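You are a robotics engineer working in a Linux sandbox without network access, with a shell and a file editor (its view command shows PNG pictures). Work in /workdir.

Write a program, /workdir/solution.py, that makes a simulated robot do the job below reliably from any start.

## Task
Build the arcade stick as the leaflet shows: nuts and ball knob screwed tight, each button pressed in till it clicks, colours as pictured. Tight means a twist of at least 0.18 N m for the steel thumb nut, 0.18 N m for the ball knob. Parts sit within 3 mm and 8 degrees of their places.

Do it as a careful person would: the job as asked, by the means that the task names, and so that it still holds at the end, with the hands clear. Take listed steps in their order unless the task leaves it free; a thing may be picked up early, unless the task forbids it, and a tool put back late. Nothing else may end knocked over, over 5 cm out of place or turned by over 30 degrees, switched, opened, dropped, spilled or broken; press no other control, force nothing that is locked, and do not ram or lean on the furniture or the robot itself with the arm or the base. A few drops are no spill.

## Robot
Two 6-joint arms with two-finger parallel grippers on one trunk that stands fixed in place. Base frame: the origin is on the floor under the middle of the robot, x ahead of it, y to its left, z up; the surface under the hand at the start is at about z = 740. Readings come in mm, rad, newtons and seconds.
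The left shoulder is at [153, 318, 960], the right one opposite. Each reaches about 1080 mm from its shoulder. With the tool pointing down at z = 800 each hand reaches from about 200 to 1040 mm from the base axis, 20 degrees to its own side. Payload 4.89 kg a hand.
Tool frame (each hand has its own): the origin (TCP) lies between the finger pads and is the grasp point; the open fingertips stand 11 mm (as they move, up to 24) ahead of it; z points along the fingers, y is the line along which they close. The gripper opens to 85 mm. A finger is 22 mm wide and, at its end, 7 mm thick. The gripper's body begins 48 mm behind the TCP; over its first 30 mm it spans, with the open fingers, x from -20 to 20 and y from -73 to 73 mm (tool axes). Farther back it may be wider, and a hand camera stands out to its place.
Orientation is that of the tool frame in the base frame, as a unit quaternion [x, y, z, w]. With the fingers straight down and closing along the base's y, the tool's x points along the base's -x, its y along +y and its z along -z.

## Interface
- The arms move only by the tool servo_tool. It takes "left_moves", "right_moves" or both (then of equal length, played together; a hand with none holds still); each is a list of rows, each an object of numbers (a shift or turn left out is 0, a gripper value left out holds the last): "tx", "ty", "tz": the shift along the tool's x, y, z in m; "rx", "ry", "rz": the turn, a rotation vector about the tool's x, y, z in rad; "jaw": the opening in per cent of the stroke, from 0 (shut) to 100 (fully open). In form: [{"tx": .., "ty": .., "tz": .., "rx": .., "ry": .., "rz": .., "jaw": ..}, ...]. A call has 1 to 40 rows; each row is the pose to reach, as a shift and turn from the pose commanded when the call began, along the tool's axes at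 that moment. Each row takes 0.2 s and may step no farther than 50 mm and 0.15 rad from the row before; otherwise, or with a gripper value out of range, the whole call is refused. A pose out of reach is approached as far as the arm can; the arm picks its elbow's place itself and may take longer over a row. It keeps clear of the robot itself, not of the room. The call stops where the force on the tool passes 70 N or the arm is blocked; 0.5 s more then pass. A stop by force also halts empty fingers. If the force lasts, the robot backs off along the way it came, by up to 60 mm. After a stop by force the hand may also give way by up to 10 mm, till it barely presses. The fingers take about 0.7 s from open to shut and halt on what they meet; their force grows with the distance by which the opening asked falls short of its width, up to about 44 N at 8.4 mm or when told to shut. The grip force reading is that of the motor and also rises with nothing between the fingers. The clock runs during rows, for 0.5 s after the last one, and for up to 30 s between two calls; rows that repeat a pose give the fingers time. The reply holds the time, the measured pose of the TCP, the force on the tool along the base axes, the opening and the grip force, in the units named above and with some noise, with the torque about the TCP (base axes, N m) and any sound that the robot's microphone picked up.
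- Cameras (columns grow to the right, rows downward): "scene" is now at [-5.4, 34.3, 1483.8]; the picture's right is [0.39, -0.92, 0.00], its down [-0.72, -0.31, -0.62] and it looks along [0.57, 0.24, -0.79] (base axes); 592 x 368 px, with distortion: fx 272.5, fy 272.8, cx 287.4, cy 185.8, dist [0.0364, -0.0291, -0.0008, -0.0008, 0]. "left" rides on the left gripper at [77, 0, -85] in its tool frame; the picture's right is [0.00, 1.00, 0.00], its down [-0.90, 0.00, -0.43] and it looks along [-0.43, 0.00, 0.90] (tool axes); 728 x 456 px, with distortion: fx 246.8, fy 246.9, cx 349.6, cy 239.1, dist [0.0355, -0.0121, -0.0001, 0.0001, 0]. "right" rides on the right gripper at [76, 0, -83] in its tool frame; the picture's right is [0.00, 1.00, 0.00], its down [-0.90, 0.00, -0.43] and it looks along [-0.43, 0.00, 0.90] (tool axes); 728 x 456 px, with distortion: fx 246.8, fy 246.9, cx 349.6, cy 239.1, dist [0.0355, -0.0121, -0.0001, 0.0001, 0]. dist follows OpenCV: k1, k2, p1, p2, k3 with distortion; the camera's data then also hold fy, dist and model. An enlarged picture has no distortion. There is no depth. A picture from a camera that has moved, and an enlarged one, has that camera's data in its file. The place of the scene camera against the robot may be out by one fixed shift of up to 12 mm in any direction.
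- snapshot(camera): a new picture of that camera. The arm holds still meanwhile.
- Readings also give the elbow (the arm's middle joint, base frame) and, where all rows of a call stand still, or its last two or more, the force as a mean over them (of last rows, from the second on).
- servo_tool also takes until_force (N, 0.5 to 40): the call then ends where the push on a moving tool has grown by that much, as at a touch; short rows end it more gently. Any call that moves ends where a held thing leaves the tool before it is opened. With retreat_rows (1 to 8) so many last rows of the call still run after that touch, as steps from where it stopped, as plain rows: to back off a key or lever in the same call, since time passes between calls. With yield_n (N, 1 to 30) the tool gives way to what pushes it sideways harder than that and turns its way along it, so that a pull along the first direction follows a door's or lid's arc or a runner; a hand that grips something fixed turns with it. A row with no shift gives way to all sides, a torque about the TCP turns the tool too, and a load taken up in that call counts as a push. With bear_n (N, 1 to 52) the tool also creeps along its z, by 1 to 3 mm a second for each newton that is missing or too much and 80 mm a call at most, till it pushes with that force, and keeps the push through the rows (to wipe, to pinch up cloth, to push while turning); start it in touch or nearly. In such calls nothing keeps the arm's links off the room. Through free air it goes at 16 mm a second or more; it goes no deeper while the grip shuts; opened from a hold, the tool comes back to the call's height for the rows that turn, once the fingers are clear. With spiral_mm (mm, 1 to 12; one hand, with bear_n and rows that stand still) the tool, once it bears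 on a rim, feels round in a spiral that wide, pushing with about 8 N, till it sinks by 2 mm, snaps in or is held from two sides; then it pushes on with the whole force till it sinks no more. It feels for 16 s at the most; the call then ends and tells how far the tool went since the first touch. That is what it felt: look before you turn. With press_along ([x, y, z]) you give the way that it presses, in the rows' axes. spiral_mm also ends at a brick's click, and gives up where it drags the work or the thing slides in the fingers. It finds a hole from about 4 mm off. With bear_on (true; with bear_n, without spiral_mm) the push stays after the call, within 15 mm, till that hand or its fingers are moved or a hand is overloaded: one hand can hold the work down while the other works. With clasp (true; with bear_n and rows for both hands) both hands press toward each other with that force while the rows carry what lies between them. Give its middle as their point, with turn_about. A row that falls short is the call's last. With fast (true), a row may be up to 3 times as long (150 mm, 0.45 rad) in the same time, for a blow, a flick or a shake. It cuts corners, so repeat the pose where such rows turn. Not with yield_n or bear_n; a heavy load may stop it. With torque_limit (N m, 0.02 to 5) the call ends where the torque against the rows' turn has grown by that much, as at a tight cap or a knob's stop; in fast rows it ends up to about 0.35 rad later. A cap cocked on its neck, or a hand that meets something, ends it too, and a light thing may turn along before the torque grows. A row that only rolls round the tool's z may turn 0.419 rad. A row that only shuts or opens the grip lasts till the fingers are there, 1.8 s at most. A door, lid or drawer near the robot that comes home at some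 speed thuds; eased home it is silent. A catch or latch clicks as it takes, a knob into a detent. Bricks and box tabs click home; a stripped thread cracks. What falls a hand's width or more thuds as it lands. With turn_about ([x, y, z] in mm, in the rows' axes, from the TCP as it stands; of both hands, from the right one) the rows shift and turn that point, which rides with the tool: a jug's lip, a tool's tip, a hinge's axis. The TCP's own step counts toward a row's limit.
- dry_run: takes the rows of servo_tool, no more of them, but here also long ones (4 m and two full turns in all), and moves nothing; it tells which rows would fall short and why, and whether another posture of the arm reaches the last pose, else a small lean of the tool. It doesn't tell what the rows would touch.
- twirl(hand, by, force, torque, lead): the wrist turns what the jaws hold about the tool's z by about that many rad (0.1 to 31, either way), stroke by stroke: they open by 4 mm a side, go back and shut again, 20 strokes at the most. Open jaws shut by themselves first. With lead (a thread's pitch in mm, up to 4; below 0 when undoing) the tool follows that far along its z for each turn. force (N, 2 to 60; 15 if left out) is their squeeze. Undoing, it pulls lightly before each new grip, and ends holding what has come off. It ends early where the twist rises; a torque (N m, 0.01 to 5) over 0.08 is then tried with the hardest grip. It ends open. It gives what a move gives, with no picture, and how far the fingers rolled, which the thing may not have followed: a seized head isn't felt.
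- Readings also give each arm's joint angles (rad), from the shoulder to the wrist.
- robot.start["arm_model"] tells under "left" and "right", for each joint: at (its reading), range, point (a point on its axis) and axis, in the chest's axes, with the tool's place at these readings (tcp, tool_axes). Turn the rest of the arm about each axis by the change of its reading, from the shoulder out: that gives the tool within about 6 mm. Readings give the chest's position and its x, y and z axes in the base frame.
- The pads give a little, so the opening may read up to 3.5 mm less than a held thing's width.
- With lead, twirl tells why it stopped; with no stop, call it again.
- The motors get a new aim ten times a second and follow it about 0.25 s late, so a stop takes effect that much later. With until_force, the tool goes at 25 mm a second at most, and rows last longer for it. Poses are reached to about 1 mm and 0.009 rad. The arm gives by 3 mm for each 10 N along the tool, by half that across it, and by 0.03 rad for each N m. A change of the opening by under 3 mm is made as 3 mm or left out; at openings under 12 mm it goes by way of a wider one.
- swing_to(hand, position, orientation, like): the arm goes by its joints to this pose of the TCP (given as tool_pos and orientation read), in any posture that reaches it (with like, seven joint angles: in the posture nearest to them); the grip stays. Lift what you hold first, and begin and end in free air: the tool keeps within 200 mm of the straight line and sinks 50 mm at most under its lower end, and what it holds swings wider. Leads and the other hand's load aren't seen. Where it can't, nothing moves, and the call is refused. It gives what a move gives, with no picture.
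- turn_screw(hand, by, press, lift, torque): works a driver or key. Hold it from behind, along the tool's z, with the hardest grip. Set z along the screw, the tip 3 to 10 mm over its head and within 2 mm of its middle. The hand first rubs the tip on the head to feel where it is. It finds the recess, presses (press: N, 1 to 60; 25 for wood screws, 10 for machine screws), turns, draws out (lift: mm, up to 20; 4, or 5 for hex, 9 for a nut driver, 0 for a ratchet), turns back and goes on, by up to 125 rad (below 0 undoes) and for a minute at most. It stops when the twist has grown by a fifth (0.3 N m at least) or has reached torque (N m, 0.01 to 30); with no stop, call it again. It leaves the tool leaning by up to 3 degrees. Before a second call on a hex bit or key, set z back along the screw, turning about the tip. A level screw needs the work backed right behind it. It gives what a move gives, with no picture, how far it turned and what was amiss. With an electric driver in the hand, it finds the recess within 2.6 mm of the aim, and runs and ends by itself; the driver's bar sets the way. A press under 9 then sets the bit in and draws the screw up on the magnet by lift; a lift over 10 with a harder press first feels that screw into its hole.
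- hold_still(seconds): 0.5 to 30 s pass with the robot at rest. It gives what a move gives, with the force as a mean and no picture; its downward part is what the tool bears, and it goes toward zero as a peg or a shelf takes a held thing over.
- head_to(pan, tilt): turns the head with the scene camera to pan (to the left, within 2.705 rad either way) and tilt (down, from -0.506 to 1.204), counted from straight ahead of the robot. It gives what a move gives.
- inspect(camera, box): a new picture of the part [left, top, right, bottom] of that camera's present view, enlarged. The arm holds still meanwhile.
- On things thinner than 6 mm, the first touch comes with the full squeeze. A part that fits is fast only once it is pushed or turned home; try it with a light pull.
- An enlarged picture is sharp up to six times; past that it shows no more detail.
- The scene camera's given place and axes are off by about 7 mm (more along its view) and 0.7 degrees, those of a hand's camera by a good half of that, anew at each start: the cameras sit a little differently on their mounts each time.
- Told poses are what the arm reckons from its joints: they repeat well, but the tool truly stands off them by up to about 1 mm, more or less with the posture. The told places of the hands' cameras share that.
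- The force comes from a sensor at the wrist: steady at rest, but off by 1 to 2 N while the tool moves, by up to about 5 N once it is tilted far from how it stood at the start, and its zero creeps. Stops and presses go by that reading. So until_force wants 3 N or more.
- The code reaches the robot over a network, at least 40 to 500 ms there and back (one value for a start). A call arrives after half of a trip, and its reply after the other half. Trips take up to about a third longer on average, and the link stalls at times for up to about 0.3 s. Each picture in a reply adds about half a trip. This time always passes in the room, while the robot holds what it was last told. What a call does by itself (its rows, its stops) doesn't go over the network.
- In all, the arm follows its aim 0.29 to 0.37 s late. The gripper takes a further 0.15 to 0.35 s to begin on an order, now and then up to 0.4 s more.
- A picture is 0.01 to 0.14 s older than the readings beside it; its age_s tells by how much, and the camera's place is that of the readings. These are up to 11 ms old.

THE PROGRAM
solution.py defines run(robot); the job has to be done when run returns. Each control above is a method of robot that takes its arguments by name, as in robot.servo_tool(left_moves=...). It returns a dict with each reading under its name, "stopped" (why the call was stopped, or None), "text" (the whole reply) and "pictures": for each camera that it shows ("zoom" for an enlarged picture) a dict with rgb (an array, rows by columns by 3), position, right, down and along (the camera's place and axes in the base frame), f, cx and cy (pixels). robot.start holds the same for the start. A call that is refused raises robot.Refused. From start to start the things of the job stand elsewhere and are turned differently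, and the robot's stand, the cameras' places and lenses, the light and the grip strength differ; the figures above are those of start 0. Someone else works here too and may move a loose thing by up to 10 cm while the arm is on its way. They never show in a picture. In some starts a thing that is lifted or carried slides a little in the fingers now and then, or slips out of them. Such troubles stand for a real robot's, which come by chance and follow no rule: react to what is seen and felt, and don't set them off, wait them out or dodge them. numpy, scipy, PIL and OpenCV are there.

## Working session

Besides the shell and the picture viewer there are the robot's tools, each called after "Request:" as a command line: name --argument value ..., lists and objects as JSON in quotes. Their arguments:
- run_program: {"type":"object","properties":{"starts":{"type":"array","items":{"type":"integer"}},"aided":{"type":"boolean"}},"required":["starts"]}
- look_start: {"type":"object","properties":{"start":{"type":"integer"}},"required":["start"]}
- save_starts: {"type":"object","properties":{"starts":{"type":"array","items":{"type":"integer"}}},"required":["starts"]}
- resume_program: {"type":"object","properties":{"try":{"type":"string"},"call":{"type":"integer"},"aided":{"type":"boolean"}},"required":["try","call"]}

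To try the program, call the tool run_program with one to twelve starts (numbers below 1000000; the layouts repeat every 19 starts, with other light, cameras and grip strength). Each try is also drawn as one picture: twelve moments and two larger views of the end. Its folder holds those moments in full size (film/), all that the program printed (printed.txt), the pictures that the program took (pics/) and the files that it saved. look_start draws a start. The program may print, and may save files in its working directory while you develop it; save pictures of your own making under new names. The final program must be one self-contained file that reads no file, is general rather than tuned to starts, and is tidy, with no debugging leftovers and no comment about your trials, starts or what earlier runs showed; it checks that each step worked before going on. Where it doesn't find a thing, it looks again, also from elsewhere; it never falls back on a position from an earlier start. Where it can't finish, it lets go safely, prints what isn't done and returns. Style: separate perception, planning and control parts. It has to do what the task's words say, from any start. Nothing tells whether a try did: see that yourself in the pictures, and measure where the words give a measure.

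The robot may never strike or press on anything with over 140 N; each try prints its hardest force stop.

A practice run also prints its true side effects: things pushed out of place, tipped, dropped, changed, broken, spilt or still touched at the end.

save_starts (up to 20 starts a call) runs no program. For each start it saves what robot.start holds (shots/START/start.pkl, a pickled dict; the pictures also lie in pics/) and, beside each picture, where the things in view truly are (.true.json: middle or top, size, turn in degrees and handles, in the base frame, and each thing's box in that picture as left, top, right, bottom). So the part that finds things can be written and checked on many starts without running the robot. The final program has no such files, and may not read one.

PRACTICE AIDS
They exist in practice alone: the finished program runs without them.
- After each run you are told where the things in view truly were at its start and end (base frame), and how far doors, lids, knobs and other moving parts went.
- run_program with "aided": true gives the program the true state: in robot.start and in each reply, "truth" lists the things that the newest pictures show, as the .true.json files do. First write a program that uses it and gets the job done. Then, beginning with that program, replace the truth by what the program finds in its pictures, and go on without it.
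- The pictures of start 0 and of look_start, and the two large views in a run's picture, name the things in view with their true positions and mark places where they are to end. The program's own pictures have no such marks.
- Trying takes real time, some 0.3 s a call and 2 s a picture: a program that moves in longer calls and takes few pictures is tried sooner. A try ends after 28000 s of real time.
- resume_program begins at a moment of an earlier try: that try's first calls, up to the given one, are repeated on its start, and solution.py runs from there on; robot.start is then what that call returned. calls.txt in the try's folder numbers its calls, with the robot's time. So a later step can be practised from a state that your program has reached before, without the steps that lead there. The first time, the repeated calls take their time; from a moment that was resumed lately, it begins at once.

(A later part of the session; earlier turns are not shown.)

Request:
run_program --starts '[0,1,3,6,7,8,9,10,11,12,14,17]' --aided true

```text
start 0: the program ran to its end; ended at 1433 s after 603 calls; force stops 0; side effects: none; picture: runs/013_start0/film.png
truly, at the start (base frame, mm): arcade stick case middle [464.0, 452.0, 780.0], turned 12.0 degrees; lever unit middle [450.0, 671.0, 776.0], turned 89.0 degrees; shaft sleeve middle [747.0, 717.0, 767.0], turned 20.0 degrees; dust washer middle [607.0, 669.0, 765.0], turned -90.0 degrees; steel thumb nut middle [692.0, 789.0, 759.0], turned -143.0 degrees; steel thumb nut middle [519.0, 619.0, 759.0], turned 94.0 degrees; ball knob middle [730.0, 534.0, 768.0], turned 36.0 degrees; blue arcade button middle [646.0, 35.0, 766.0], turned 79.0 degrees; red arcade button middle [615.0, -30.0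, 754.0], turned -8.0 degrees; yellow arcade button middle [633.0, 186.0, 766.0], turned 159.0 degrees; green arcade button middle [568.0, 195.0, 766.0], turned 117.0 degrees; green arcade button middle [519.0, -42.0, 754.0], turned -141.0 degrees; yellow arcade button middle [714.0, 115.0, 766.0], turned -11.0 degrees; red arcade button middle [707.0, 50.0, 766.0], turned 140.0 degrees; blue arcade button middle [458.0, 58.0, 756.0], turned -54.0 degrees; small white button middle [484.0, 196.0, 766.0], turned -96.0 degrees
truly, at the end (base frame, mm): arcade stick case middle [463.0, 453.0, 780.0], turned 12.0 degrees; lever unit middle [373.0, 429.0, 801.0], turned 12.0 degrees; shaft sleeve middle [373.0, 429.0, 811.0], turned -87.0 degrees; dust washer middle [373.0, 429.0, 798.0], turned -89.0 degrees; steel thumb nut middle [363.0, 474.0, 804.0], turned -92.0 degrees; steel thumb nut middle [383.0, 384.0, 805.0], turned 17.0 degrees; ball knob middle [371.0, 429.0, 842.0], turned 14.0 degrees; blue arcade button middle [458.0, 456.0, 792.0], turned 125.0 degrees; red arcade button middle [541.0, 439.0, 796.0], turned 69.0 degrees; yellow arcade button middle [536.0, 485.0, 796.0], turned -175.0 degrees; green arcade button middle [577.0, 488.0, 798.0], turned 147.0 degrees; green arcade button middle [464.0, 410.0, 792.0], turned 169.0 degrees; yellow arcade button middle [501.0, 430.0, 794.0], turned -26.0 degrees; red arcade button middle [496.0, 476.0, 794.0], turned -175.0 degrees; blue arcade button middle [583.0, 442.0, 798.0], turned -174.0 degrees; small white button middle [485.0, 525.0, 793.0], turned -23.0 degrees
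[857 s c238 p50] PRINT white button: the hand did not get where it was sent
[903 s c269 p55] PRINT white button: the hand did not get where it was sent
[927 s c284 p58] PRINT white button: the fingers did not close on it as they should
[951 s c294 p60] PRINT white button: the fingers did not close on it as they should
[975 s c304 p62] PRINT white button: the fingers did not close on it as they should
[992 s c313 p64] PRINT white button: the fingers did not close on it as they should
[1067 s c353 p70] PRINT white button: the hand did not get where it was sent
[1112 s c384 p75] PRINT blue button: the hand did not get where it was sent
[1191 s c440 p84] PRINT yellow button: the hand did not get where it was sent
[1234 s c471 p89] PRINT green button: the hand did not get where it was sent
[1311 s c526 p98] PRINT yellow button: the hand did not get where it was sent
[1424 s c595 p109] PRINT blue button: the hand did not get where it was sent
[1433 s c603 p110] PRINT The arcade stick is built.
[1433 s c603 p110] PRINT end 17

start 1: the program ran to its end; ended at 1460 s after 553 calls; force stops 0; side effects: none; picture: runs/013_start1/film.png
truly, at the start (base frame, mm): arcade stick case middle [574.0, 374.0, 782.0], turned 23.0 degrees; lever unit middle [774.0, 690.0, 788.0], turned -60.0 degrees; shaft sleeve middle [544.0, 571.0, 767.0], turned -97.0 degrees; dust washer middle [671.0, 619.0, 765.0], turned -90.0 degrees; steel thumb nut middle [555.0, 664.0, 759.0], turned -51.0 degrees; steel thumb nut middle [510.0, 614.0, 747.0], turned 69.0 degrees; ball knob middle [662.0, 788.0, 756.0], turned -155.0 degrees; blue arcade button middle [614.0, 120.0, 766.0], turned 167.0 degrees; red arcade button middle [834.0, -80.0, 754.0], turned 60.0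 degrees; yellow arcade button middle [787.0, 168.0, 766.0], turned -59.0 degrees; green arcade button middle [506.0, -60.0, 754.0], turned -95.0 degrees; green arcade button middle [788.0, 247.0, 766.0], turned 42.0 degrees; yellow arcade button middle [590.0, -87.0, 754.0], turned 86.0 degrees; red arcade button middle [681.0, 157.0, 766.0], turned -47.0 degrees; blue arcade button middle [509.0, 6.0, 756.0], turned -77.0 degrees; small white button middle [834.0, 69.0, 766.0], turned -110.0 degrees
truly, at the end (base frame, mm): arcade stick case middle [574.0, 374.0, 782.0], turned 23.0 degrees; lever unit middle [490.0, 334.0, 804.0], turned -158.0 degrees; shaft sleeve middle [489.0, 334.0, 815.0], turned 178.0 degrees; dust washer middle [489.0, 334.0, 802.0], turned -90.0 degrees; steel thumb nut middle [472.0, 377.0, 807.0], turned -146.0 degrees; steel thumb nut middle [507.0, 292.0, 808.0], turned -33.0 degrees; ball knob middle [488.0, 334.0, 846.0], turned -5.0 degrees; blue arcade button middle [568.0, 376.0, 794.0], turned -164.0 degrees; red arcade button middle [653.0, 375.0, 797.0], turned 168.0 degrees; yellow arcade button middle [639.0, 419.0, 796.0], turned -59.0 degrees; green arcade button middle [582.0, 332.0, 794.0], turned -157.0 degrees; green arcade button middle [679.0, 429.0, 798.0], turned 40.0 degrees; yellow arcade button middle [615.0, 359.0, 795.0], turned 69.0 degrees; red arcade button middle [601.0, 403.0, 795.0], turned -47.0 degrees; blue arcade button middle [693.0, 385.0, 798.0], turned -37.0 degrees; small white button middle [658.0, 481.0, 797.0], turned -78.0 degrees
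[972 s c265 p54] PRINT white button: the hand did not get where it was sent
[1030 s c298 p59] PRINT white button: the hand did not get where it was sent
[1078 s c329 p64] PRINT blue button: the hand did not get where it was sent
[1132 s c361 p69] PRINT red button: the hand did not get where it was sent
[1217 s c415 p78] PRINT green button: the hand did not get where it was sent
[1268 s c446 p83] PRINT green button: the hand did not get where it was sent
[1460 s c553 p100] PRINT The arcade stick is built.
[1460 s c553 p100] PRINT end 17

start 3: the program ran to its end; ended at 1132 s after 409 calls; force stops 0; side effects: arcade ball on the floor; picture: runs/013_start3/film.png
truly, at the start (base frame, mm): arcade stick case middle [571.0, 387.0, 782.0], turned 9.0 degrees; lever unit middle [745.0, 657.0, 788.0], turned -156.0 degrees; shaft sleeve middle [527.0, 603.0, 755.0], turned -116.0 degrees; dust washer middle [671.0, 669.0, 765.0], turned -90.0 degrees; steel thumb nut middle [745.0, 822.0, 747.0], turned 113.0 degrees; steel thumb nut middle [525.0, 702.0, 747.0], turned -145.0 degrees; ball knob middle [618.0, 543.0, 768.0], turned -99.0 degrees; blue arcade button middle [711.0, 97.0, 766.0], turned -104.0 degrees; red arcade button middle [593.0, 65.0, 766.0], turned 173.0 degrees; yellow arcade button middle [869.0, 108.0, 754.0], turned 55.0 degrees; green arcade button middle [660.0, -37.0, 754.0], turned 155.0 degrees; green arcade button middle [776.0, 161.0, 766.0], turned 106.0 degrees; yellow arcade button middle [526.0, 219.0, 754.0], turned -108.0 degrees; red arcade button middle [816.0, -56.0, 754.0], turned -19.0 degrees; blue arcade button middle [776.0, 57.0, 766.0], turned 24.0 degrees; small white button middle [794.0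, 489.0, 766.0], turned 84.0 degrees
truly, at the end (base frame, mm): arcade stick case middle [570.0, 387.0, 782.0], turned 9.0 degrees; lever unit middle [479.0, 369.0, 804.0], turned 9.0 degrees; shaft sleeve middle [478.0, 369.0, 815.0], turned 96.0 degrees; dust washer middle [478.0, 368.0, 802.0], turned -105.0 degrees; steel thumb nut middle [486.0, 323.0, 808.0], turned -160.0 degrees; steel thumb nut middle [472.0, 414.0, 807.0], turned 106.0 degrees; ball knob middle [142.0, 717.0, 16.0], turned -116.0 degrees; blue arcade button middle [711.0, 97.0, 766.0], turned -104.0 degrees; red arcade button middle [593.0, 65.0, 766.0], turned 173.0 degrees; yellow arcade button middle [869.0, 108.0, 754.0], turned 55.0 degrees; green arcade button middle [660.0, -37.0, 754.0], turned 155.0 degrees; green arcade button middle [776.0, 161.0, 766.0], turned 106.0 degrees; yellow arcade button middle [526.0, 219.0, 754.0], turned -108.0 degrees; red arcade button middle [816.0, -56.0, 754.0], turned -19.0 degrees; blue arcade button middle [776.0, 57.0, 766.0], turned 24.0 degrees; small white button middle [794.0, 489.0, 766.0], turned 84.0 degrees
[132 s c58 p22] PRINT thumb nut: the fingers did not close on it as they should
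[388 s c109 p29] PRINT thumb nut: it has left the fingers
[838 s c260 p61] PRINT ball knob: it has left the fingers
[1130 s c408 p134] PRINT Stopped, since no ball knob was found.
[1132 s c409 p134] PRINT Not fitted: ball knob, white button, white button, white button, blue button, red button, yellow button, green button, green button, yellow button, red button, blue button
[1132 s c409 p134] PRINT end 5

start 6: the program ran to its end; ended at 1698 s after 604 calls; force stops 0; side effects: none; picture: runs/013_start6/film.png
truly, at the start (base frame, mm): arcade stick case middle [579.0, 401.0, 780.0], turned 163.0 degrees; lever unit middle [823.0, 394.0, 788.0], turned 9.0 degrees; shaft sleeve middle [665.0, 585.0, 767.0], turned -79.0 degrees; dust washer middle [721.0, 669.0, 765.0], turned -90.0 degrees; steel thumb nut middle [835.0, 723.0, 759.0], turned -114.0 degrees; steel thumb nut middle [656.0, 623.0, 759.0], turned -82.0 degrees; ball knob middle [716.0, 827.0, 756.0], turned -24.0 degrees; blue arcade button middle [851.0, 80.0, 766.0], turned 28.0 degrees; red arcade button middle [662.0, 63.0, 766.0], turned 77.0 degrees; yellow arcade button middle [567.0, 164.0, 756.0], turned -98.0 degrees; green arcade button middle [823.0, 201.0, 766.0], turned -101.0 degrees; green arcade button middle [629.0, 159.0, 766.0], turned -67.0 degrees; yellow arcade button middle [789.0, -44.0, 754.0], turned -14.0 degrees; red arcade button middle [678.0, -4.0, 766.0], turned 92.0 degrees; blue arcade button middle [751.0, 75.0, 766.0], turned 97.0 degrees; small white button middle [575.0, 40.0, 753.0], turned 78.0 degrees
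truly, at the end (base frame, mm): arcade stick case middle [578.0, 401.0, 780.0], turned 163.0 degrees; lever unit middle [666.0, 379.0, 810.0], turned -17.0 degrees; shaft sleeve middle [665.0, 379.0, 820.0], turned -101.0 degrees; dust washer middle [666.0, 379.0, 807.0], turned -76.0 degrees; steel thumb nut middle [652.0, 335.0, 813.0], turned -178.0 degrees; steel thumb nut middle [679.0, 423.0, 814.0], turned -47.0 degrees; ball knob middle [664.0, 379.0, 851.0], turned -111.0 degrees; blue arcade button middle [580.0, 396.0, 792.0], turned 65.0 degrees; red arcade button middle [537.0, 397.0, 790.0], turned 155.0 degrees; yellow arcade button middle [555.0, 440.0, 791.0], turned -104.0 degrees; green arcade button middle [597.0, 439.0, 793.0], turned -169.0 degrees; green arcade button middle [461.0, 427.0, 786.0], turned -36.0 degrees; yellow arcade button middle [498.0, 409.0, 788.0], turned 29.0 degrees; red arcade button middle [516.0, 452.0, 789.0], turned -141.0 degrees; blue arcade button middle [478.0, 469.0, 787.0], turned 94.0 degrees; small white button middle [445.0, 373.0, 785.0], turned 45.0 degrees
[1004 s c254 p51] PRINT white button: the hand did not get where it was sent
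[1095 s c300 p58] PRINT white button: the hand did not get where it was sent
[1222 s c354 p67] PRINT blue button: it is not as it was seen
[1270 s c379 p71] PRINT blue button: the hand did not get where it was sent
[1378 s c435 p80] PRINT yellow button: the hand did not get where it was sent
[1434 s c466 p85] PRINT green button: the hand did not get where it was sent
[1491 s c496 p90] PRINT green button: the hand did not get where it was sent
[1626 s c565 p101] PRINT red button: the hand did not get where it was sent
[1685 s c596 p106] PRINT blue button: the hand did not get where it was sent
[1697 s c604 p107] PRINT The arcade stick is built.
[1697 s c604 p107] PRINT end 17

start 7: the program ran to its end; ended at 1329 s after 565 calls; force stops 0; side effects: none; picture: runs/013_start7/film.png
truly, at the start (base frame, mm): arcade stick case middle [611.0, 394.0, 785.0], turned -90.0 degrees; lever unit middle [765.0, 684.0, 788.0], turned 167.0 degrees; shaft sleeve middle [638.0, 727.0, 767.0], turned 96.0 degrees; dust washer middle [621.0, 669.0, 765.0], turned -90.0 degrees; steel thumb nut middle [738.0, 476.0, 759.0], turned -65.0 degrees; steel thumb nut middle [470.0, 539.0, 747.0], turned -51.0 degrees; ball knob middle [469.0, 722.0, 756.0], turned -157.0 degrees; blue arcade button middle [789.0, 101.0, 766.0], turned -111.0 degrees; red arcade button middle [431.0, 69.0, 754.0], turned 4.0 degrees; yellow arcade button middle [700.0, 30.0, 766.0], turned -70.0 degrees; green arcade button middle [674.0, 191.0, 766.0], turned -33.0 degrees; green arcade button middle [595.0, 57.0, 766.0], turned -116.0 degrees; yellow arcade button middle [515.0, 205.0, 766.0], turned 142.0 degrees; red arcade button middle [456.0, 132.0, 754.0], turned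 -24.0 degrees; blue arcade button middle [496.0, -40.0, 756.0], turned 0.0 degrees; small white button middle [769.0, 3.0, 766.0], turned -21.0 degrees
truly, at the end (base frame, mm): arcade stick case middle [611.0, 394.0, 785.0], turned -90.0 degrees; lever unit middle [606.0, 486.0, 810.0], turned -90.0 degrees; shaft sleeve middle [605.0, 486.0, 821.0], turned -114.0 degrees; dust washer middle [605.0, 486.0, 807.0], turned -75.0 degrees; steel thumb nut middle [652.0, 486.0, 813.0], turned -23.0 degrees; steel thumb nut middle [560.0, 486.0, 813.0], turned -122.0 degrees; ball knob middle [606.0, 486.0, 852.0], turned -89.0 degrees; blue arcade button middle [615.0, 398.0, 797.0], turned -84.0 degrees; red arcade button middle [581.0, 320.0, 797.0], turned -34.0 degrees; yellow arcade button middle [581.0, 361.0, 797.0], turned 71.0 degrees; green arcade button middle [621.0, 275.0, 797.0], turned -18.0 degrees; green arcade button middle [569.0, 402.0, 797.0], turned -142.0 degrees; yellow arcade button middle [627.0, 316.0, 797.0], turned 158.0 degrees; red arcade button middle [627.0, 357.0, 797.0], turned 4.0 degrees; blue arcade button middle [575.0, 279.0, 797.0], turned -37.0 degrees; small white button middle [677.0, 316.0, 797.0], turned -5.0 degrees
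[829 s c242 p50] PRINT white button: the hand did not get where it was sent
[870 s c271 p55] PRINT white button: the hand did not get where it was sent
[916 s c302 p60] PRINT white button: the hand did not get where it was sent
[1028 s c381 p73] PRINT yellow button: the hand did not get where it was sent
[1122 s c435 p82] PRINT green button: the hand did not get where it was sent
[1178 s c471 p87] PRINT yellow button: the hand did not get where it was sent
[1329 s c565 p102] PRINT The arcade stick is built.
[1329 s c565 p102] PRINT end 17

start 8: the program ran to its end; ended at 1534 s after 665 calls; force stops 0; side effects: none; picture: runs/013_start8/film.png
truly, at the start (base frame, mm): arcade stick case middle [761.0, 344.0, 785.0], turned -90.0 degrees; lever unit middle [930.0, 604.0, 788.0], turned -95.0 degrees; shaft sleeve middle [889.0, 761.0, 755.0], turned 75.0 degrees; dust washer middle [771.0, 619.0, 765.0], turned -90.0 degrees; steel thumb nut middle [873.0, 728.0, 759.0], turned -117.0 degrees; steel thumb nut middle [898.0, 419.0, 759.0], turned 125.0 degrees; ball knob middle [777.0, 806.0, 756.0], turned -74.0 degrees; blue arcade button middle [617.0, 91.0, 754.0], turned -119.0 degrees; red arcade button middle [910.0, 45.0, 766.0], turned 151.0 degrees; yellow arcade button middle [671.0, 122.0, 766.0], turned -176.0 degrees; green arcade button middle [867.0, -37.0, 766.0], turned -80.0 degrees; green arcade button middle [612.0, 331.0, 756.0], turned -88.0 degrees; yellow arcade button middle [748.0, -79.0, 754.0], turned -61.0 degrees; red arcade button middle [698.0, 170.0, 766.0], turned -91.0 degrees; blue arcade button middle [616.0, 261.0, 759.0], turned -112.0 degrees; small white button middle [781.0, 179.0, 766.0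], turned 175.0 degrees
truly, at the end (base frame, mm): arcade stick case middle [762.0, 345.0, 785.0], turned -90.0 degrees; lever unit middle [756.0, 437.0, 810.0], turned 90.0 degrees; dust washer middle [757.0, 437.0, 807.0], turned -75.0 degrees; steel thumb nut middle [711.0, 436.0, 813.0], turned -151.0 degrees; ball knob middle [756.0, 437.0, 852.0], turned -100.0 degrees; blue arcade button middle [766.0, 349.0, 797.0], turned -98.0 degrees; red arcade button middle [732.0, 271.0, 797.0], turned -74.0 degrees; yellow arcade button middle [778.0, 267.0, 797.0], turned -174.0 degrees; green arcade button middle [772.0, 226.0, 797.0], turned 70.0 degrees; green arcade button middle [720.0, 352.0, 797.0], turned 48.0 degrees; yellow arcade button middle [732.0, 312.0, 797.0], turned -35.0 degrees; red arcade button middle [778.0, 308.0, 797.0], turned 146.0 degrees; blue arcade button middle [726.0, 230.0, 797.0], turned 107.0 degrees; small white button middle [828.0, 226.0, 797.0], turned 22.0 degrees; small white button middle [828.0, 308.0, 797.0], turned -33.0 degrees; small white button middle [828.0, 267.0, 797.0], turned 38.0 degrees
[913 s c271 p54] PRINT white button: the hand did not get where it was sent
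[990 s c316 p61] PRINT white button: the hand did not get where it was sent
[1042 s c349 p66] PRINT white button: the hand did not get where it was sent
[1093 s c381 p71] PRINT blue button: the hand did not get where it was sent
[1140 s c412 p76] PRINT red button: the hand did not get where it was sent
[1186 s c445 p81] PRINT yellow button: the hand did not get where it was sent
[1266 s c492 p88] PRINT green button: the hand did not get where it was sent
[1375 s c561 p99] PRINT yellow button: the hand did not get where it was sent
[1450 s c609 p106] PRINT red button: the hand did not get where it was sent
[1524 s c657 p113] PRINT blue button: the hand did not get where it was sent
[1534 s c665 p114] PRINT The arcade stick is built.
[1534 s c665 p114] PRINT end 17

start 9: the program ran to its end; ended at 1348 s after 587 calls; force stops 0; side effects: none; picture: runs/013_start9/film.png
truly, at the start (base frame, mm): arcade stick case middle [711.0, 394.0, 785.0], turned -90.0 degrees; lever unit middle [564.0, 371.0, 776.0], turned 8.0 degrees; shaft sleeve middle [634.0, 630.0, 767.0], turned -119.0 degrees; dust washer middle [721.0, 669.0, 765.0], turned -90.0 degrees; steel thumb nut middle [876.0, 736.0, 759.0], turned -95.0 degrees; steel thumb nut middle [554.0, 712.0, 747.0], turned 92.0 degrees; ball knob middle [826.0, 700.0, 768.0], turned -2.0 degrees; blue arcade button middle [568.0, 185.0, 754.0], turned -29.0 degrees; red arcade button middle [569.0, -3.0, 756.0], turned 57.0 degrees; yellow arcade button middle [554.0, 52.0, 754.0], turned -19.0 degrees; green arcade button middle [757.0, -27.0, 754.0], turned -3.0 degrees; green arcade button middle [841.0, 310.0, 766.0], turned -15.0 degrees; yellow arcade button middle [618.0, 115.0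, 766.0], turned 2.0 degrees; red arcade button middle [817.0, 33.0, 766.0], turned 60.0 degrees; blue arcade button middle [907.0, 39.0, 754.0], turned -24.0 degrees; small white button middle [727.0, 122.0, 766.0], turned 120.0 degrees
truly, at the end (base frame, mm): arcade stick case middle [711.0, 394.0, 785.0], turned -90.0 degrees; lever unit middle [707.0, 486.0, 810.0], turned 90.0 degrees; shaft sleeve middle [706.0, 486.0, 821.0], turned -76.0 degrees; dust washer middle [706.0, 486.0, 807.0], turned -75.0 degrees; steel thumb nut middle [752.0, 486.0, 813.0], turned -4.0 degrees; steel thumb nut middle [660.0, 486.0, 813.0], turned 58.0 degrees; ball knob middle [707.0, 486.0, 852.0], turned 176.0 degrees; blue arcade button middle [715.0, 398.0, 797.0], turned -12.0 degrees; red arcade button middle [682.0, 320.0, 797.0], turned -98.0 degrees; yellow arcade button middle [681.0, 361.0, 797.0], turned 72.0 degrees; green arcade button middle [669.0, 402.0, 797.0], turned -50.0 degrees; green arcade button middle [722.0, 275.0, 797.0], turned -61.0 degrees; yellow arcade button middle [728.0, 316.0, 797.0], turned 4.0 degrees; red arcade button middle [727.0, 357.0, 797.0], turned 17.0 degrees; blue arcade button middle [676.0, 279.0, 797.0], turned 5.0 degrees; small white button middle [778.0, 316.0, 797.0], turned 126.0 degrees
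[75 s c41 p17] PRINT lever unit: stopped in row 2 (left hand): the held thing left the tool; the commanded pose is now the measured one
[875 s c266 p56] PRINT white button: the hand did not get where it was sent
[926 s c300 p61] PRINT white button: the hand did not get where it was sent
[976 s c332 p66] PRINT white button: the hand did not get where it was sent
[1017 s c362 p71] PRINT blue button: the hand did not get where it was sent
[1133 s c442 p84] PRINT green button: the hand did not get where it was sent
[1275 s c535 p99] PRINT red button: the hand did not get where it was sent
[1339 s c579 p106] PRINT blue button: the hand did not get where it was sent
[1348 s c587 p107] PRINT The arcade stick is built.
[1348 s c587 p107] PRINT end 17

start 10: the program ran to its end; ended at 1424 s after 567 calls; force stops 0; side effects: none; picture: runs/013_start10/film.png
truly, at the start (base frame, mm): arcade stick case middle [625.0, 457.0, 782.0], turned -48.0 degrees; lever unit middle [807.0, 895.0, 776.0], turned -105.0 degrees; shaft sleeve middle [918.0, 746.0, 767.0], turned 38.0 degrees; dust washer middle [771.0, 719.0, 765.0], turned -90.0 degrees; steel thumb nut middle [894.0, 601.0, 759.0], turned 175.0 degrees; steel thumb nut middle [926.0, 837.0, 759.0], turned 169.0 degrees; ball knob middle [594.0, 667.0, 756.0], turned 98.0 degrees; blue arcade button middle [616.0, 139.0, 759.0], turned -148.0 degrees; red arcade button middle [942.0, 27.0, 754.0], turned -78.0 degrees; yellow arcade button middle [626.0, 65.0, 754.0], turned -59.0 degrees; green arcade button middle [887.0, 329.0, 766.0], turned 60.0 degrees; green arcade button middle [678.0, 241.0, 766.0], turned 61.0 degrees; yellow arcade button middle [749.0, 206.0, 766.0], turned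 21.0 degrees; red arcade button middle [613.0, 240.0, 754.0], turned 44.0 degrees; blue arcade button middle [893.0, 389.0, 766.0], turned -57.0 degrees; small white button middle [933.0, 194.0, 766.0], turned 44.0 degrees
truly, at the end (base frame, mm): arcade stick case middle [624.0, 458.0, 782.0], turned -48.0 degrees; lever unit middle [556.0, 523.0, 802.0], turned 132.0 degrees; shaft sleeve middle [555.0, 523.0, 813.0], turned -81.0 degrees; dust washer middle [555.0, 524.0, 800.0], turned -135.0 degrees; steel thumb nut middle [523.0, 492.0, 804.0], turned 165.0 degrees; ball knob middle [554.0, 524.0, 844.0], turned 74.0 degrees; blue arcade button middle [674.0, 349.0, 798.0], turned -169.0 degrees; red arcade button middle [651.0, 383.0, 796.0], turned 100.0 degrees; yellow arcade button middle [623.0, 414.0, 794.0], turned 118.0 degrees; green arcade button middle [587.0, 436.0, 792.0], turned -31.0 degrees; green arcade button middle [711.0, 377.0, 799.0], turned 75.0 degrees; yellow arcade button middle [687.0, 411.0, 798.0], turned 21.0 degrees; red arcade button middle [660.0, 442.0, 796.0], turned 45.0 degrees; blue arcade button middle [623.0, 464.0, 793.0], turned -42.0 degrees; small white button middle [752.0, 415.0, 801.0], turned -60.0 degrees; small white button middle [724.0, 445.0, 799.0], turned -171.0 degrees
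[937 s c268 p54] PRINT white button: the hand did not get where it was sent
[986 s c298 p59] PRINT white button: the hand did not get where it was sent
[1035 s c328 p64] PRINT white button: the hand did not get where it was sent
[1085 s c360 p69] PRINT blue button: the hand did not get where it was sent
[1202 s c437 p82] PRINT green button: the hand did not get where it was sent
[1424 s c567 p103] PRINT The arcade stick is built.
[1424 s c567 p103] PRINT end 17

start 11: the program ran to its end; ended at 1361 s after 583 calls; force stops 0; side effects: none; picture: runs/013_start11/film.png
truly, at the start (base frame, mm): arcade stick case middle [661.0, 444.0, 785.0], turned -90.0 degrees; lever unit middle [555.0, 713.0, 788.0], turned 101.0 degrees; shaft sleeve middle [732.0, 810.0, 767.0], turned -19.0 degrees; dust washer middle [671.0, 719.0, 765.0], turned -90.0 degrees; steel thumb nut middle [515.0, 640.0, 747.0], turned -43.0 degrees; steel thumb nut middle [566.0, 804.0, 759.0], turned -61.0 degrees; ball knob middle [590.0, 898.0, 756.0], turned -48.0 degrees; blue arcade button middle [858.0, 95.0, 754.0], turned -51.0 degrees; red arcade button middle [746.0, 177.0, 766.0], turned 101.0 degrees; yellow arcade button middle [745.0, 5.0, 754.0], turned -173.0 degrees; green arcade button middle [524.0, 278.0, 754.0], turned 98.0 degrees; green arcade button middle [522.0, 389.0, 759.0], turned 127.0 degrees; yellow arcade button middle [509.0, 132.0, 756.0], turned 80.0 degrees; red arcade button middle [675.0, 98.0, 766.0], turned -90.0 degrees; blue arcade button middle [621.0, 240.0, 766.0], turned 49.0 degrees; small white button middle [685.0, 204.0, 766.0], turned 165.0 degrees
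truly, at the end (base frame, mm): arcade stick case middle [662.0, 444.0, 785.0], turned -90.0 degrees; lever unit middle [657.0, 537.0, 810.0], turned 90.0 degrees; shaft sleeve middle [656.0, 537.0, 821.0], turned 146.0 degrees; dust washer middle [656.0, 536.0, 807.0], turned -75.0 degrees; steel thumb nut middle [611.0, 536.0, 813.0], turned 74.0 degrees; steel thumb nut middle [703.0, 536.0, 813.0], turned -15.0 degrees; ball knob middle [657.0, 537.0, 852.0], turned -156.0 degrees; blue arcade button middle [626.0, 329.0, 797.0], turned -67.0 degrees; red arcade button middle [678.0, 407.0, 797.0], turned 89.0 degrees; yellow arcade button middle [678.0, 366.0, 797.0], turned -175.0 degrees; green arcade button middle [672.0, 325.0, 797.0], turned 24.0 degrees; green arcade button middle [620.0, 452.0, 797.0], turned -76.0 degrees; yellow arcade button middle [632.0, 411.0, 797.0], turned 9.0 degrees; red arcade button middle [632.0, 370.0, 797.0], turned -104.0 degrees; blue arcade button middle [666.0, 448.0, 797.0], turned 81.0 degrees; small white button middle [728.0, 407.0, 797.0], turned -148.0 degrees
[879 s c264 p54] PRINT white button: the hand did not get where it was sent
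[921 s c294 p59] PRINT white button: the hand did not get where it was sent
[1026 s c362 p70] PRINT blue button: the hand did not get where it was sent
[1104 s c417 p79] PRINT yellow button: the hand did not get where it was sent
[1153 s c449 p84] PRINT green button: the hand did not get where it was sent
[1307 s c544 p99] PRINT red button: the hand did not get where it was sent
[1351 s c575 p104] PRINT blue button: the hand did not get where it was sent
[1360 s c583 p105] PRINT The arcade stick is built.
[1360 s c583 p105] PRINT end 17

start 12: the program ran to its end; ended at 1613 s after 598 calls; force stops 0; side effects: none; picture: runs/013_start12/film.png
truly, at the start (base frame, mm): arcade stick case middle [649.0, 345.0, 781.0], turned 29.0 degrees; lever unit middle [902.0, 776.0, 776.0], turned -167.0 degrees; shaft sleeve middle [843.0, 634.0, 767.0], turned 1.0 degrees; dust washer middle [771.0, 619.0, 765.0], turned -90.0 degrees; steel thumb nut middle [680.0, 560.0, 759.0], turned -22.0 degrees; steel thumb nut middle [898.0, 519.0, 759.0], turned -127.0 degrees; ball knob middle [642.0, 571.0, 768.0], turned -109.0 degrees; blue arcade button middle [802.0, -73.0, 754.0], turned 84.0 degrees; red arcade button middle [601.0, 136.0, 754.0], turned 38.0 degrees; yellow arcade button middle [700.0, 27.0, 766.0], turned 146.0 degrees; green arcade button middle [839.0, 6.0, 766.0], turned -166.0 degrees; green arcade button middle [958.0, 26.0, 754.0], turned 95.0 degrees; yellow arcade button middle [890.0, 279.0, 766.0], turned -19.0 degrees; red arcade button middle [784.0, 146.0, 766.0], turned -55.0 degrees; blue arcade button middle [619.0, -2.0, 756.0], turned 125.0 degrees; small white button middle [696.0, 159.0, 766.0], turned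 -169.0 degrees
truly, at the end (base frame, mm): arcade stick case middle [648.0, 346.0, 781.0], turned 29.0 degrees; lever unit middle [568.0, 297.0, 802.0], turned -151.0 degrees; dust washer middle [567.0, 297.0, 799.0], turned -74.0 degrees; steel thumb nut middle [590.0, 256.0, 807.0], turned -157.0 degrees; steel thumb nut middle [546.0, 337.0, 804.0], turned 170.0 degrees; ball knob middle [565.0, 297.0, 844.0], turned -30.0 degrees; blue arcade button middle [642.0, 347.0, 793.0], turned 142.0 degrees; red arcade button middle [726.0, 355.0, 797.0], turned 167.0 degrees; yellow arcade button middle [707.0, 397.0, 796.0], turned 144.0 degrees; green arcade button middle [746.0, 412.0, 798.0], turned 160.0 degrees; green arcade button middle [660.0, 305.0, 794.0], turned 38.0 degrees; yellow arcade button middle [690.0, 335.0, 795.0], turned -61.0 degrees; red arcade button middle [672.0, 378.0, 794.0], turned -95.0 degrees; blue arcade button middle [765.0, 370.0, 799.0], turned 156.0 degrees; small white button middle [647.0, 421.0, 793.0], turned -97.0 degrees; small white button middle [719.0, 461.0, 797.0], turned 40.0 degrees
[118 s c56 p20] PRINT lever unit: stopped in row 2 (left hand): the held thing left the tool; the commanded pose is now the measured one
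[1019 s c276 p57] PRINT white button: the hand did not get where it was sent
[1213 s c370 p72] PRINT blue button: the hand did not get where it was sent
[1345 s c448 p85] PRINT green button: the hand did not get where it was sent
[1428 s c493 p92] PRINT green button: the hand did not get where it was sent
[1477 s c523 p97] PRINT yellow button: the hand did not get where it was sent
[1533 s c555 p102] PRINT red button: the hand did not get where it was sent
[1612 s c598 p109] PRINT The arcade stick is built.
[1612 s c598 p109] PRINT end 17

start 14: the program ran to its end; ended at 1412 s after 605 calls; force stops 0; side effects: none; picture: runs/013_start14/film.png
truly, at the start (base frame, mm): arcade stick case middle [509.0, 312.0, 782.0], turned -32.0 degrees; lever unit middle [681.0, 499.0, 788.0], turned -90.0 degrees; shaft sleeve middle [669.0, 684.0, 767.0], turned 51.0 degrees; dust washer middle [621.0, 569.0, 765.0], turned -90.0 degrees; steel thumb nut middle [780.0, 651.0, 759.0], turned 123.0 degrees; steel thumb nut middle [748.0, 576.0, 759.0], turned 13.0 degrees; ball knob middle [377.0, 520.0, 756.0], turned -167.0 degrees; blue arcade button middle [459.0, -12.0, 756.0], turned -66.0 degrees; red arcade button middle [649.0, -156.0, 754.0], turned 162.0 degrees; yellow arcade button middle [466.0, -78.0, 754.0], turned -107.0 degrees; green arcade button middle [459.0, 93.0, 756.0], turned -103.0 degrees; green arcade button middle [653.0, 67.0, 766.0], turned 75.0 degrees; yellow arcade button middle [821.0, -53.0, 754.0], turned 81.0 degrees; red arcade button middle [627.0, -82.0, 766.0], turned 137.0 degrees; blue arcade button middle [788.0, -102.0, 766.0], turned -161.0 degrees; small white button middle [728.0, 363.0, 766.0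], turned 178.0 degrees
truly, at the end (base frame, mm): arcade stick case middle [508.0, 312.0, 782.0], turned -32.0 degrees; lever unit middle [427.0, 357.0, 803.0], turned -32.0 degrees; shaft sleeve middle [426.0, 357.0, 813.0], turned -142.0 degrees; dust washer middle [426.0, 357.0, 800.0], turned -165.0 degrees; steel thumb nut middle [451.0, 396.0, 807.0], turned -35.0 degrees; steel thumb nut middle [402.0, 318.0, 805.0], turned -34.0 degrees; ball knob middle [425.0, 357.0, 844.0], turned 144.0 degrees; blue arcade button middle [586.0, 220.0, 798.0], turned -85.0 degrees; red arcade button middle [547.0, 306.0, 796.0], turned 115.0 degrees; yellow arcade button middle [520.0, 269.0, 794.0], turned 155.0 degrees; green arcade button middle [479.0, 281.0, 792.0], turned 116.0 degrees; green arcade button middle [614.0, 257.0, 799.0], turned 87.0 degrees; yellow arcade button middle [582.0, 284.0, 797.0], turned 35.0 degrees; red arcade button middle [554.0, 247.0, 796.0], turned -90.0 degrees; blue arcade button middle [506.0, 317.0, 793.0], turned -132.0 degrees; small white button middle [574.0, 348.0, 797.0], turned -107.0 degrees
[312 s c100 p26] PRINT thumb nut: the fingers did not close on it as they should
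[862 s c251 p52] PRINT white button: the hand did not get where it was sent
[906 s c282 p57] PRINT white button: the hand did not get where it was sent
[986 s c337 p66] PRINT blue button: the hand did not get where it was sent
[1031 s c368 p71] PRINT red button: the hand did not get where it was sent
[1055 s c384 p74] PRINT yellow button: it has left the fingers
[1110 s c420 p83] PRINT yellow button: the hand did not get where it was sent
[1224 s c491 p94] PRINT green button: the hand did not get where it was sent
[1338 s c561 p105] PRINT red button: the hand did not get where it was sent
[1412 s c605 p112] PRINT The arcade stick is built.
[1412 s c605 p112] PRINT end 17

start 17: the program ran to its end; ended at 1743 s after 749 calls; force stops 0; side effects: none; picture: runs/013_start17/film.png
truly, at the start (base frame, mm): arcade stick case middle [524.0, 411.0, 781.0], turned -99.0 degrees; lever unit middle [788.0, 825.0, 776.0], turned -9.0 degrees; shaft sleeve middle [703.0, 781.0, 767.0], turned -179.0 degrees; dust washer middle [671.0, 669.0, 765.0], turned -90.0 degrees; steel thumb nut middle [823.0, 737.0, 759.0], turned 37.0 degrees; steel thumb nut middle [724.0, 527.0, 759.0], turned -177.0 degrees; ball knob middle [588.0, 843.0, 756.0], turned 172.0 degrees; blue arcade button middle [492.0, 81.0, 754.0], turned 73.0 degrees; red arcade button middle [755.0, 465.0, 766.0], turned -20.0 degrees; yellow arcade button middle [707.0, 177.0, 766.0], turned -111.0 degrees; green arcade button middle [685.0, 288.0, 766.0], turned -137.0 degrees; green arcade button middle [523.0, -5.0, 754.0], turned 126.0 degrees; yellow arcade button middle [638.0, 152.0, 766.0], turned -111.0 degrees; red arcade button middle [865.0, 39.0, 754.0], turned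 -38.0 degrees; blue arcade button middle [800.0, -21.0, 754.0], turned -116.0 degrees; small white button middle [567.0, 52.0, 766.0], turned 166.0 degrees
truly, at the end (base frame, mm): arcade stick case middle [524.0, 412.0, 781.0], turned -99.0 degrees; lever unit middle [531.0, 504.0, 806.0], turned 81.0 degrees; dust washer middle [530.0, 504.0, 803.0], turned -120.0 degrees; steel thumb nut middle [576.0, 496.0, 813.0], turned 91.0 degrees; steel thumb nut middle [486.0, 511.0, 805.0], turned -162.0 degrees; ball knob middle [527.0, 504.0, 847.0], turned -59.0 degrees; blue arcade button middle [527.0, 415.0, 792.0], turned 118.0 degrees; red arcade button middle [532.0, 373.0, 793.0], turned -33.0 degrees; yellow arcade button middle [488.0, 384.0, 789.0], turned -82.0 degrees; green arcade button middle [514.0, 293.0, 792.0], turned -135.0 degrees; green arcade button middle [483.0, 426.0, 789.0], turned -158.0 degrees; yellow arcade button middle [526.0, 332.0, 793.0], turned -111.0 degrees; red arcade button middle [481.0, 343.0, 789.0], turned 55.0 degrees; blue arcade button middle [469.0, 304.0, 788.0], turned -132.0 degrees; small white button middle [575.0, 324.0, 797.0], turned -177.0 degrees; small white button middle [569.0, 284.0, 797.0], turned 39.0 degrees
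[705 s c229 p48] PRINT ball knob: it does not stay upright
[822 s c294 p58] PRINT ball knob: it does not stay upright
[942 s c359 p68] PRINT ball knob: it does not stay upright
[958 s c368 p70] PRINT ball knob: it has left the fingers
[1314 s c483 p89] PRINT white button: the hand did not get where it was sent
[1362 s c514 p94] PRINT white button: the hand did not get where it was sent
[1453 s c570 p103] PRINT red button: the hand did not get where it was sent
[1501 s c601 p108] PRINT yellow button: the hand did not get where it was sent
[1590 s c656 p117] PRINT green button: the hand did not get where it was sent
[1645 s c688 p122] PRINT yellow button: the hand did not get where it was sent
[1694 s c717 p127] PRINT red button: the hand did not get where it was sent
[1743 s c749 p132] PRINT The arcade stick is built.
[1743 s c749 p132] PRINT end 17
```

```bash
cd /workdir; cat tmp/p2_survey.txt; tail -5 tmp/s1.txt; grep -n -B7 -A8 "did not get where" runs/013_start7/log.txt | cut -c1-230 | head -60
```

```text
{'time': 113, 'views': 96, 'n': 254, 'ok': 246, 'unk': 3, 'false': 5, 'miss': 2, 'pose': 2, 'falseu': 1, 'kind': 1}
012_start12 95 blue button t84->84 truth 84 s0.82 gap -0.5 [-0.3  0.8 -0.7] 
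012_start12 97 blue button t84->84 truth 84 s0.82 gap -0.7 [ 0.   0.7 -1. ] 
012_start12 99 blue button t85->84 truth 84 s0.82 gap -0.5 [-0.3  0.7 -0.7] 
012_start12 101 blue button t84->84 truth 84 s0.80 gap -0.5 [-0.3  0.7 -0.8] 
012_start12 103 blue button t84->84 truth 84 s0.81 gap -0.7 [ 0.   0.6 -0.9] 
132-[816 s c235 p50] set_in (<place white button 37.00 66.00>)  -> <place white button 37.00 66.00>  
133-[820 s c238 p50] feel ([676.7 355.9 840.4] 4) {'step': 3} -> 1.04 at [677.7 355.8 840.7] F[-0.6, 1.3, -0.5] w0.0   
134-[822 s c239 p50] feel ([676.7 355.9 830.4] 4) {'step': 1} -> 6.50 at [676.8 355.5 836.9] F[-0.4, 0.6, 0.2] w0.0 stopped in row 8 (left hand): the force on the tool changed by as much as was asked; the c  
135-[822 s c239 p50] touch (<place white button 37.00 66.00> 2)  -> 2.48  
136-[825 s c240 p50] bear (25 [-0.  0. -1.])  -> None at [677.2 355.6 836.4] F[-7.1, 0.4, 24.0] w0.0   
137-[828 s c241 p50]     heard: snap
138-[828 s c241 p50] bear (35 [-0.  0. -1.])  -> None at [676.8 355.7 835.5] F[-10.6, 0.8, 35.7] w0.0   
139:[829 s c242 p50] PRINT white button: the hand did not get where it was sent
140-[829 s c242 p50] free_up (0)  -> None  
141-[829 s c243 p51] sits (<place white button 37.00 66.00> [610.6 392.9 801.3] .)  -> True sup 0.60 0.37 0.29 
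142-[829 s c243 p51] sees_in_place (<place white button 37.00 66.00>)  -> True  
143-[829 s c243 p51] take_stock (<place white button 37.00 66.00> <place white button 37.00 66.00>)  -> <place white button 37.00 66.00>  
144-[833 s c247 p51] feel ([676.7 355.9 840.4] 4) {'step': 3} -> 0.58 at [676.4 356.3 840.1] F[-0.1, 0.8, 0.2] w0.0   
145-[836 s c248 p51] feel ([676.7 355.9 830.4] 4) {'step': 1} -> 5.30 at [676.9 356.3 835.7] F[-0.7, 1.3, 0.1] w0.0 stopped in row 9 (left hand): the force on the tool changed by as much as was asked; the c  
146-[836 s c248 p51] touch (<place white button 37.00 66.00> 2)  -> 1.28  
147-[836 s c249 p51] ===== 7 white button
--
158-[858 s c263 p55] feel ([677.3 315.1 829.4] 10) {'step': 1.5} -> 0.16 at [677.2 315.  829.3] F[-0.3, 1.3, -0.1] w27.2   
159-[860 s c265 p55] set_in (<place white button 78.00 66.00>)  -> <place white button 78.00 66.00>  
160-[864 s c268 p55] feel ([676.8 315.2 840.4] 4) {'step': 3} -> 0.26 at [676.8 315.  840.5] F[-0.8, 1.0, 0.1] w0.0   
161-[866 s c269 p55] feel ([676.8 315.3 830.4] 4) {'step': 1} -> 6.31 at [677.2 315.2 836.7] F[-0.7, 1.0, 0.2] w0.0 stopped in row 8 (left hand): the force on the tool changed by as much as was asked; the c  
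162-[866 s c269 p55] touch (<place white button 78.00 66.00> 2)  -> 2.29  
163-[869 s c270 p55]     heard: snap
164-[869 s c270 p55] bear (25 [ 0.  0. -1.])  -> None at [677.5 314.9 835.6] F[-5.2, 2.8, 26.8] w0.0   
165:[870 s c271 p55] PRINT white button: the hand did not get where it was sent
166-[870 s c271 p55] free_up (0)  -> None  
167-[870 s c272 p56] sits (<place white button 78.00 66.00> [610.6 393.1 801.2] .)  -> True sup 0.65 0.43 0.36 
168-[870 s c272 p56] sees_in_place (<place white button 78.00 66.00>)  -> True  
169-[870 s c272 p56] take_stock (<place white button 78.00 66.00> <place white button 78.00 66.00>)  -> <place white button 78.00 66.00>  
170-[874 s c276 p56] feel ([676.8 315.2 840.4] 4) {'step': 3} -> 0.78 at [676.1 315.1 840. ] F[-0.4, 1.0, 0.1] w0.0   
171-[876 s c277 p56] feel ([676.8 315.3 830.4] 4) {'step': 1} -> 5.12 at [676.6 314.8 835.5] F[-0.5, 0.6, 0.8] w0.0 stopped in row 8 (left hand): the force on the tool changed by as much as was asked; the c  
172-[876 s c277 p56] touch (<place white button 78.00 66.00> 2)  -> 1.10  
173-[877 s c278 p56] ===== 8 white button
--
185-[904 s c295 p60] set_in (<place white button 119.00 66.00>)  -> <place white button 119.00 66.00>  
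186-[908 s c298 p60] feel ([676.8 274.  840.7] 4) {'step': 3} -> 0.69 at [677.2 274.5 840.4] F[0.2, 0.4, -0.3] w0.0   
187-[910 s c299 p60] feel ([676.8 274.1 830.7] 4) {'step': 1} -> 6.44 at [676.8 274.2 837.1] F[-0.4, 1.0, 0.2] w0.0 stopped in row 7 (left hand): the force on the tool changed by as much as was asked; the c  
188-[910 s c299 p60] touch (<place white button 119.00 66.00> 2)  -> 2.44  
189-[913 s c300 p60] bear (25 [ 0.  0. -1.])  -> None at [677.4 274.3 836.5] F[-5.9, 1.9, 24.5] w0.0   
190-[915 s c301 p60]     heard: snap
191-[915 s c301 p60] bear (35 [ 0.  0. -1.])  -> None at [677.2 274.5 835.5] F[-9.5, 1.9, 35.9] w0.0   
192:[916 s c302 p60] PRINT white button: the hand did not get where it was sent
193-[916 s c302 p60] free_up (0)  -> None  
194-[916 s c303 p61] sits (<place white button 119.00 66.00> [610.5 392.9 801.4] .)  -> True sup 0.66 0.42 0.25 
195-[916 s c303 p61] sees_in_place (<place white button 119.00 66.00>)  -> True  
196-[916 s c303 p61] take_stock (<place white button 119.00 66.00> <place white button 119.00 66.00>)  -> <place white button 119.00 66.00>  
197-[921 s c307 p61] feel ([676.8 274.  840.7] 4) {'step': 3} -> 0.78 at [676.7 273.9 839.9] F[-0.9, 1.1, 0.2] w0.0   
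198-[923 s c308 p61] feel ([676.8 274.1 830.7] 4) {'step': 1} -> 5.07 at [677.2 274.5 835.7] F[-0.3, 0.6, 0.8] w0.0 stopped in row 8 (left hand): the force on the tool changed by as much as was asked; the c  
199-[923 s c308 p61] touch (<place white button 119.00 66.00> 2)  -> 1.03  
200-[924 s c309 p61] ===== 9 blue button
--
248-[1015 s c374 p73] set_in (<place yellow button 78.00 16.00>)  -> <place yellow button 78.00 16.00>  
249-[1019 s c377 p73] feel ([626.8 315.2 840.6] 4) {'step': 3} -> 0.76 at [627.2 315.6 840.1] F[-0.7, 0.8, -0.6] w0.0   
250-[1021 s c378 p73] feel ([626.9 315.2 830.6] 4) {'step': 1} -> 6.41 at [627.1 315.3 837. ] F[0.0, 0.9, 0.5] w0.0 stopped in row 7 (left hand): the force on the tool changed by as much as was asked; the c  
251-[1021 s c378 p73] touch (<place yellow button 78.00 16.00> 2)  -> 2.40  
252-[1024 s c379 p73] bear (25 [ 0.  0. -1.])  -> None at [627.5 315.3 836.6] F[-3.4, 2.4, 22.9] w0.0   
253-[1027 s c380 p73]     heard: snap
254-[1027 s c380 p73] bear (35 [ 0.  0. -1.])  -> None at [627.2 315.5 835.3] F[-6.9, 2.6, 34.7] w0.0   
255:[1028 s c381 p73] PRINT yellow button: the hand did not get where it was sent
256-[1028 s c381 p73] free_up (0)  -> None  
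```

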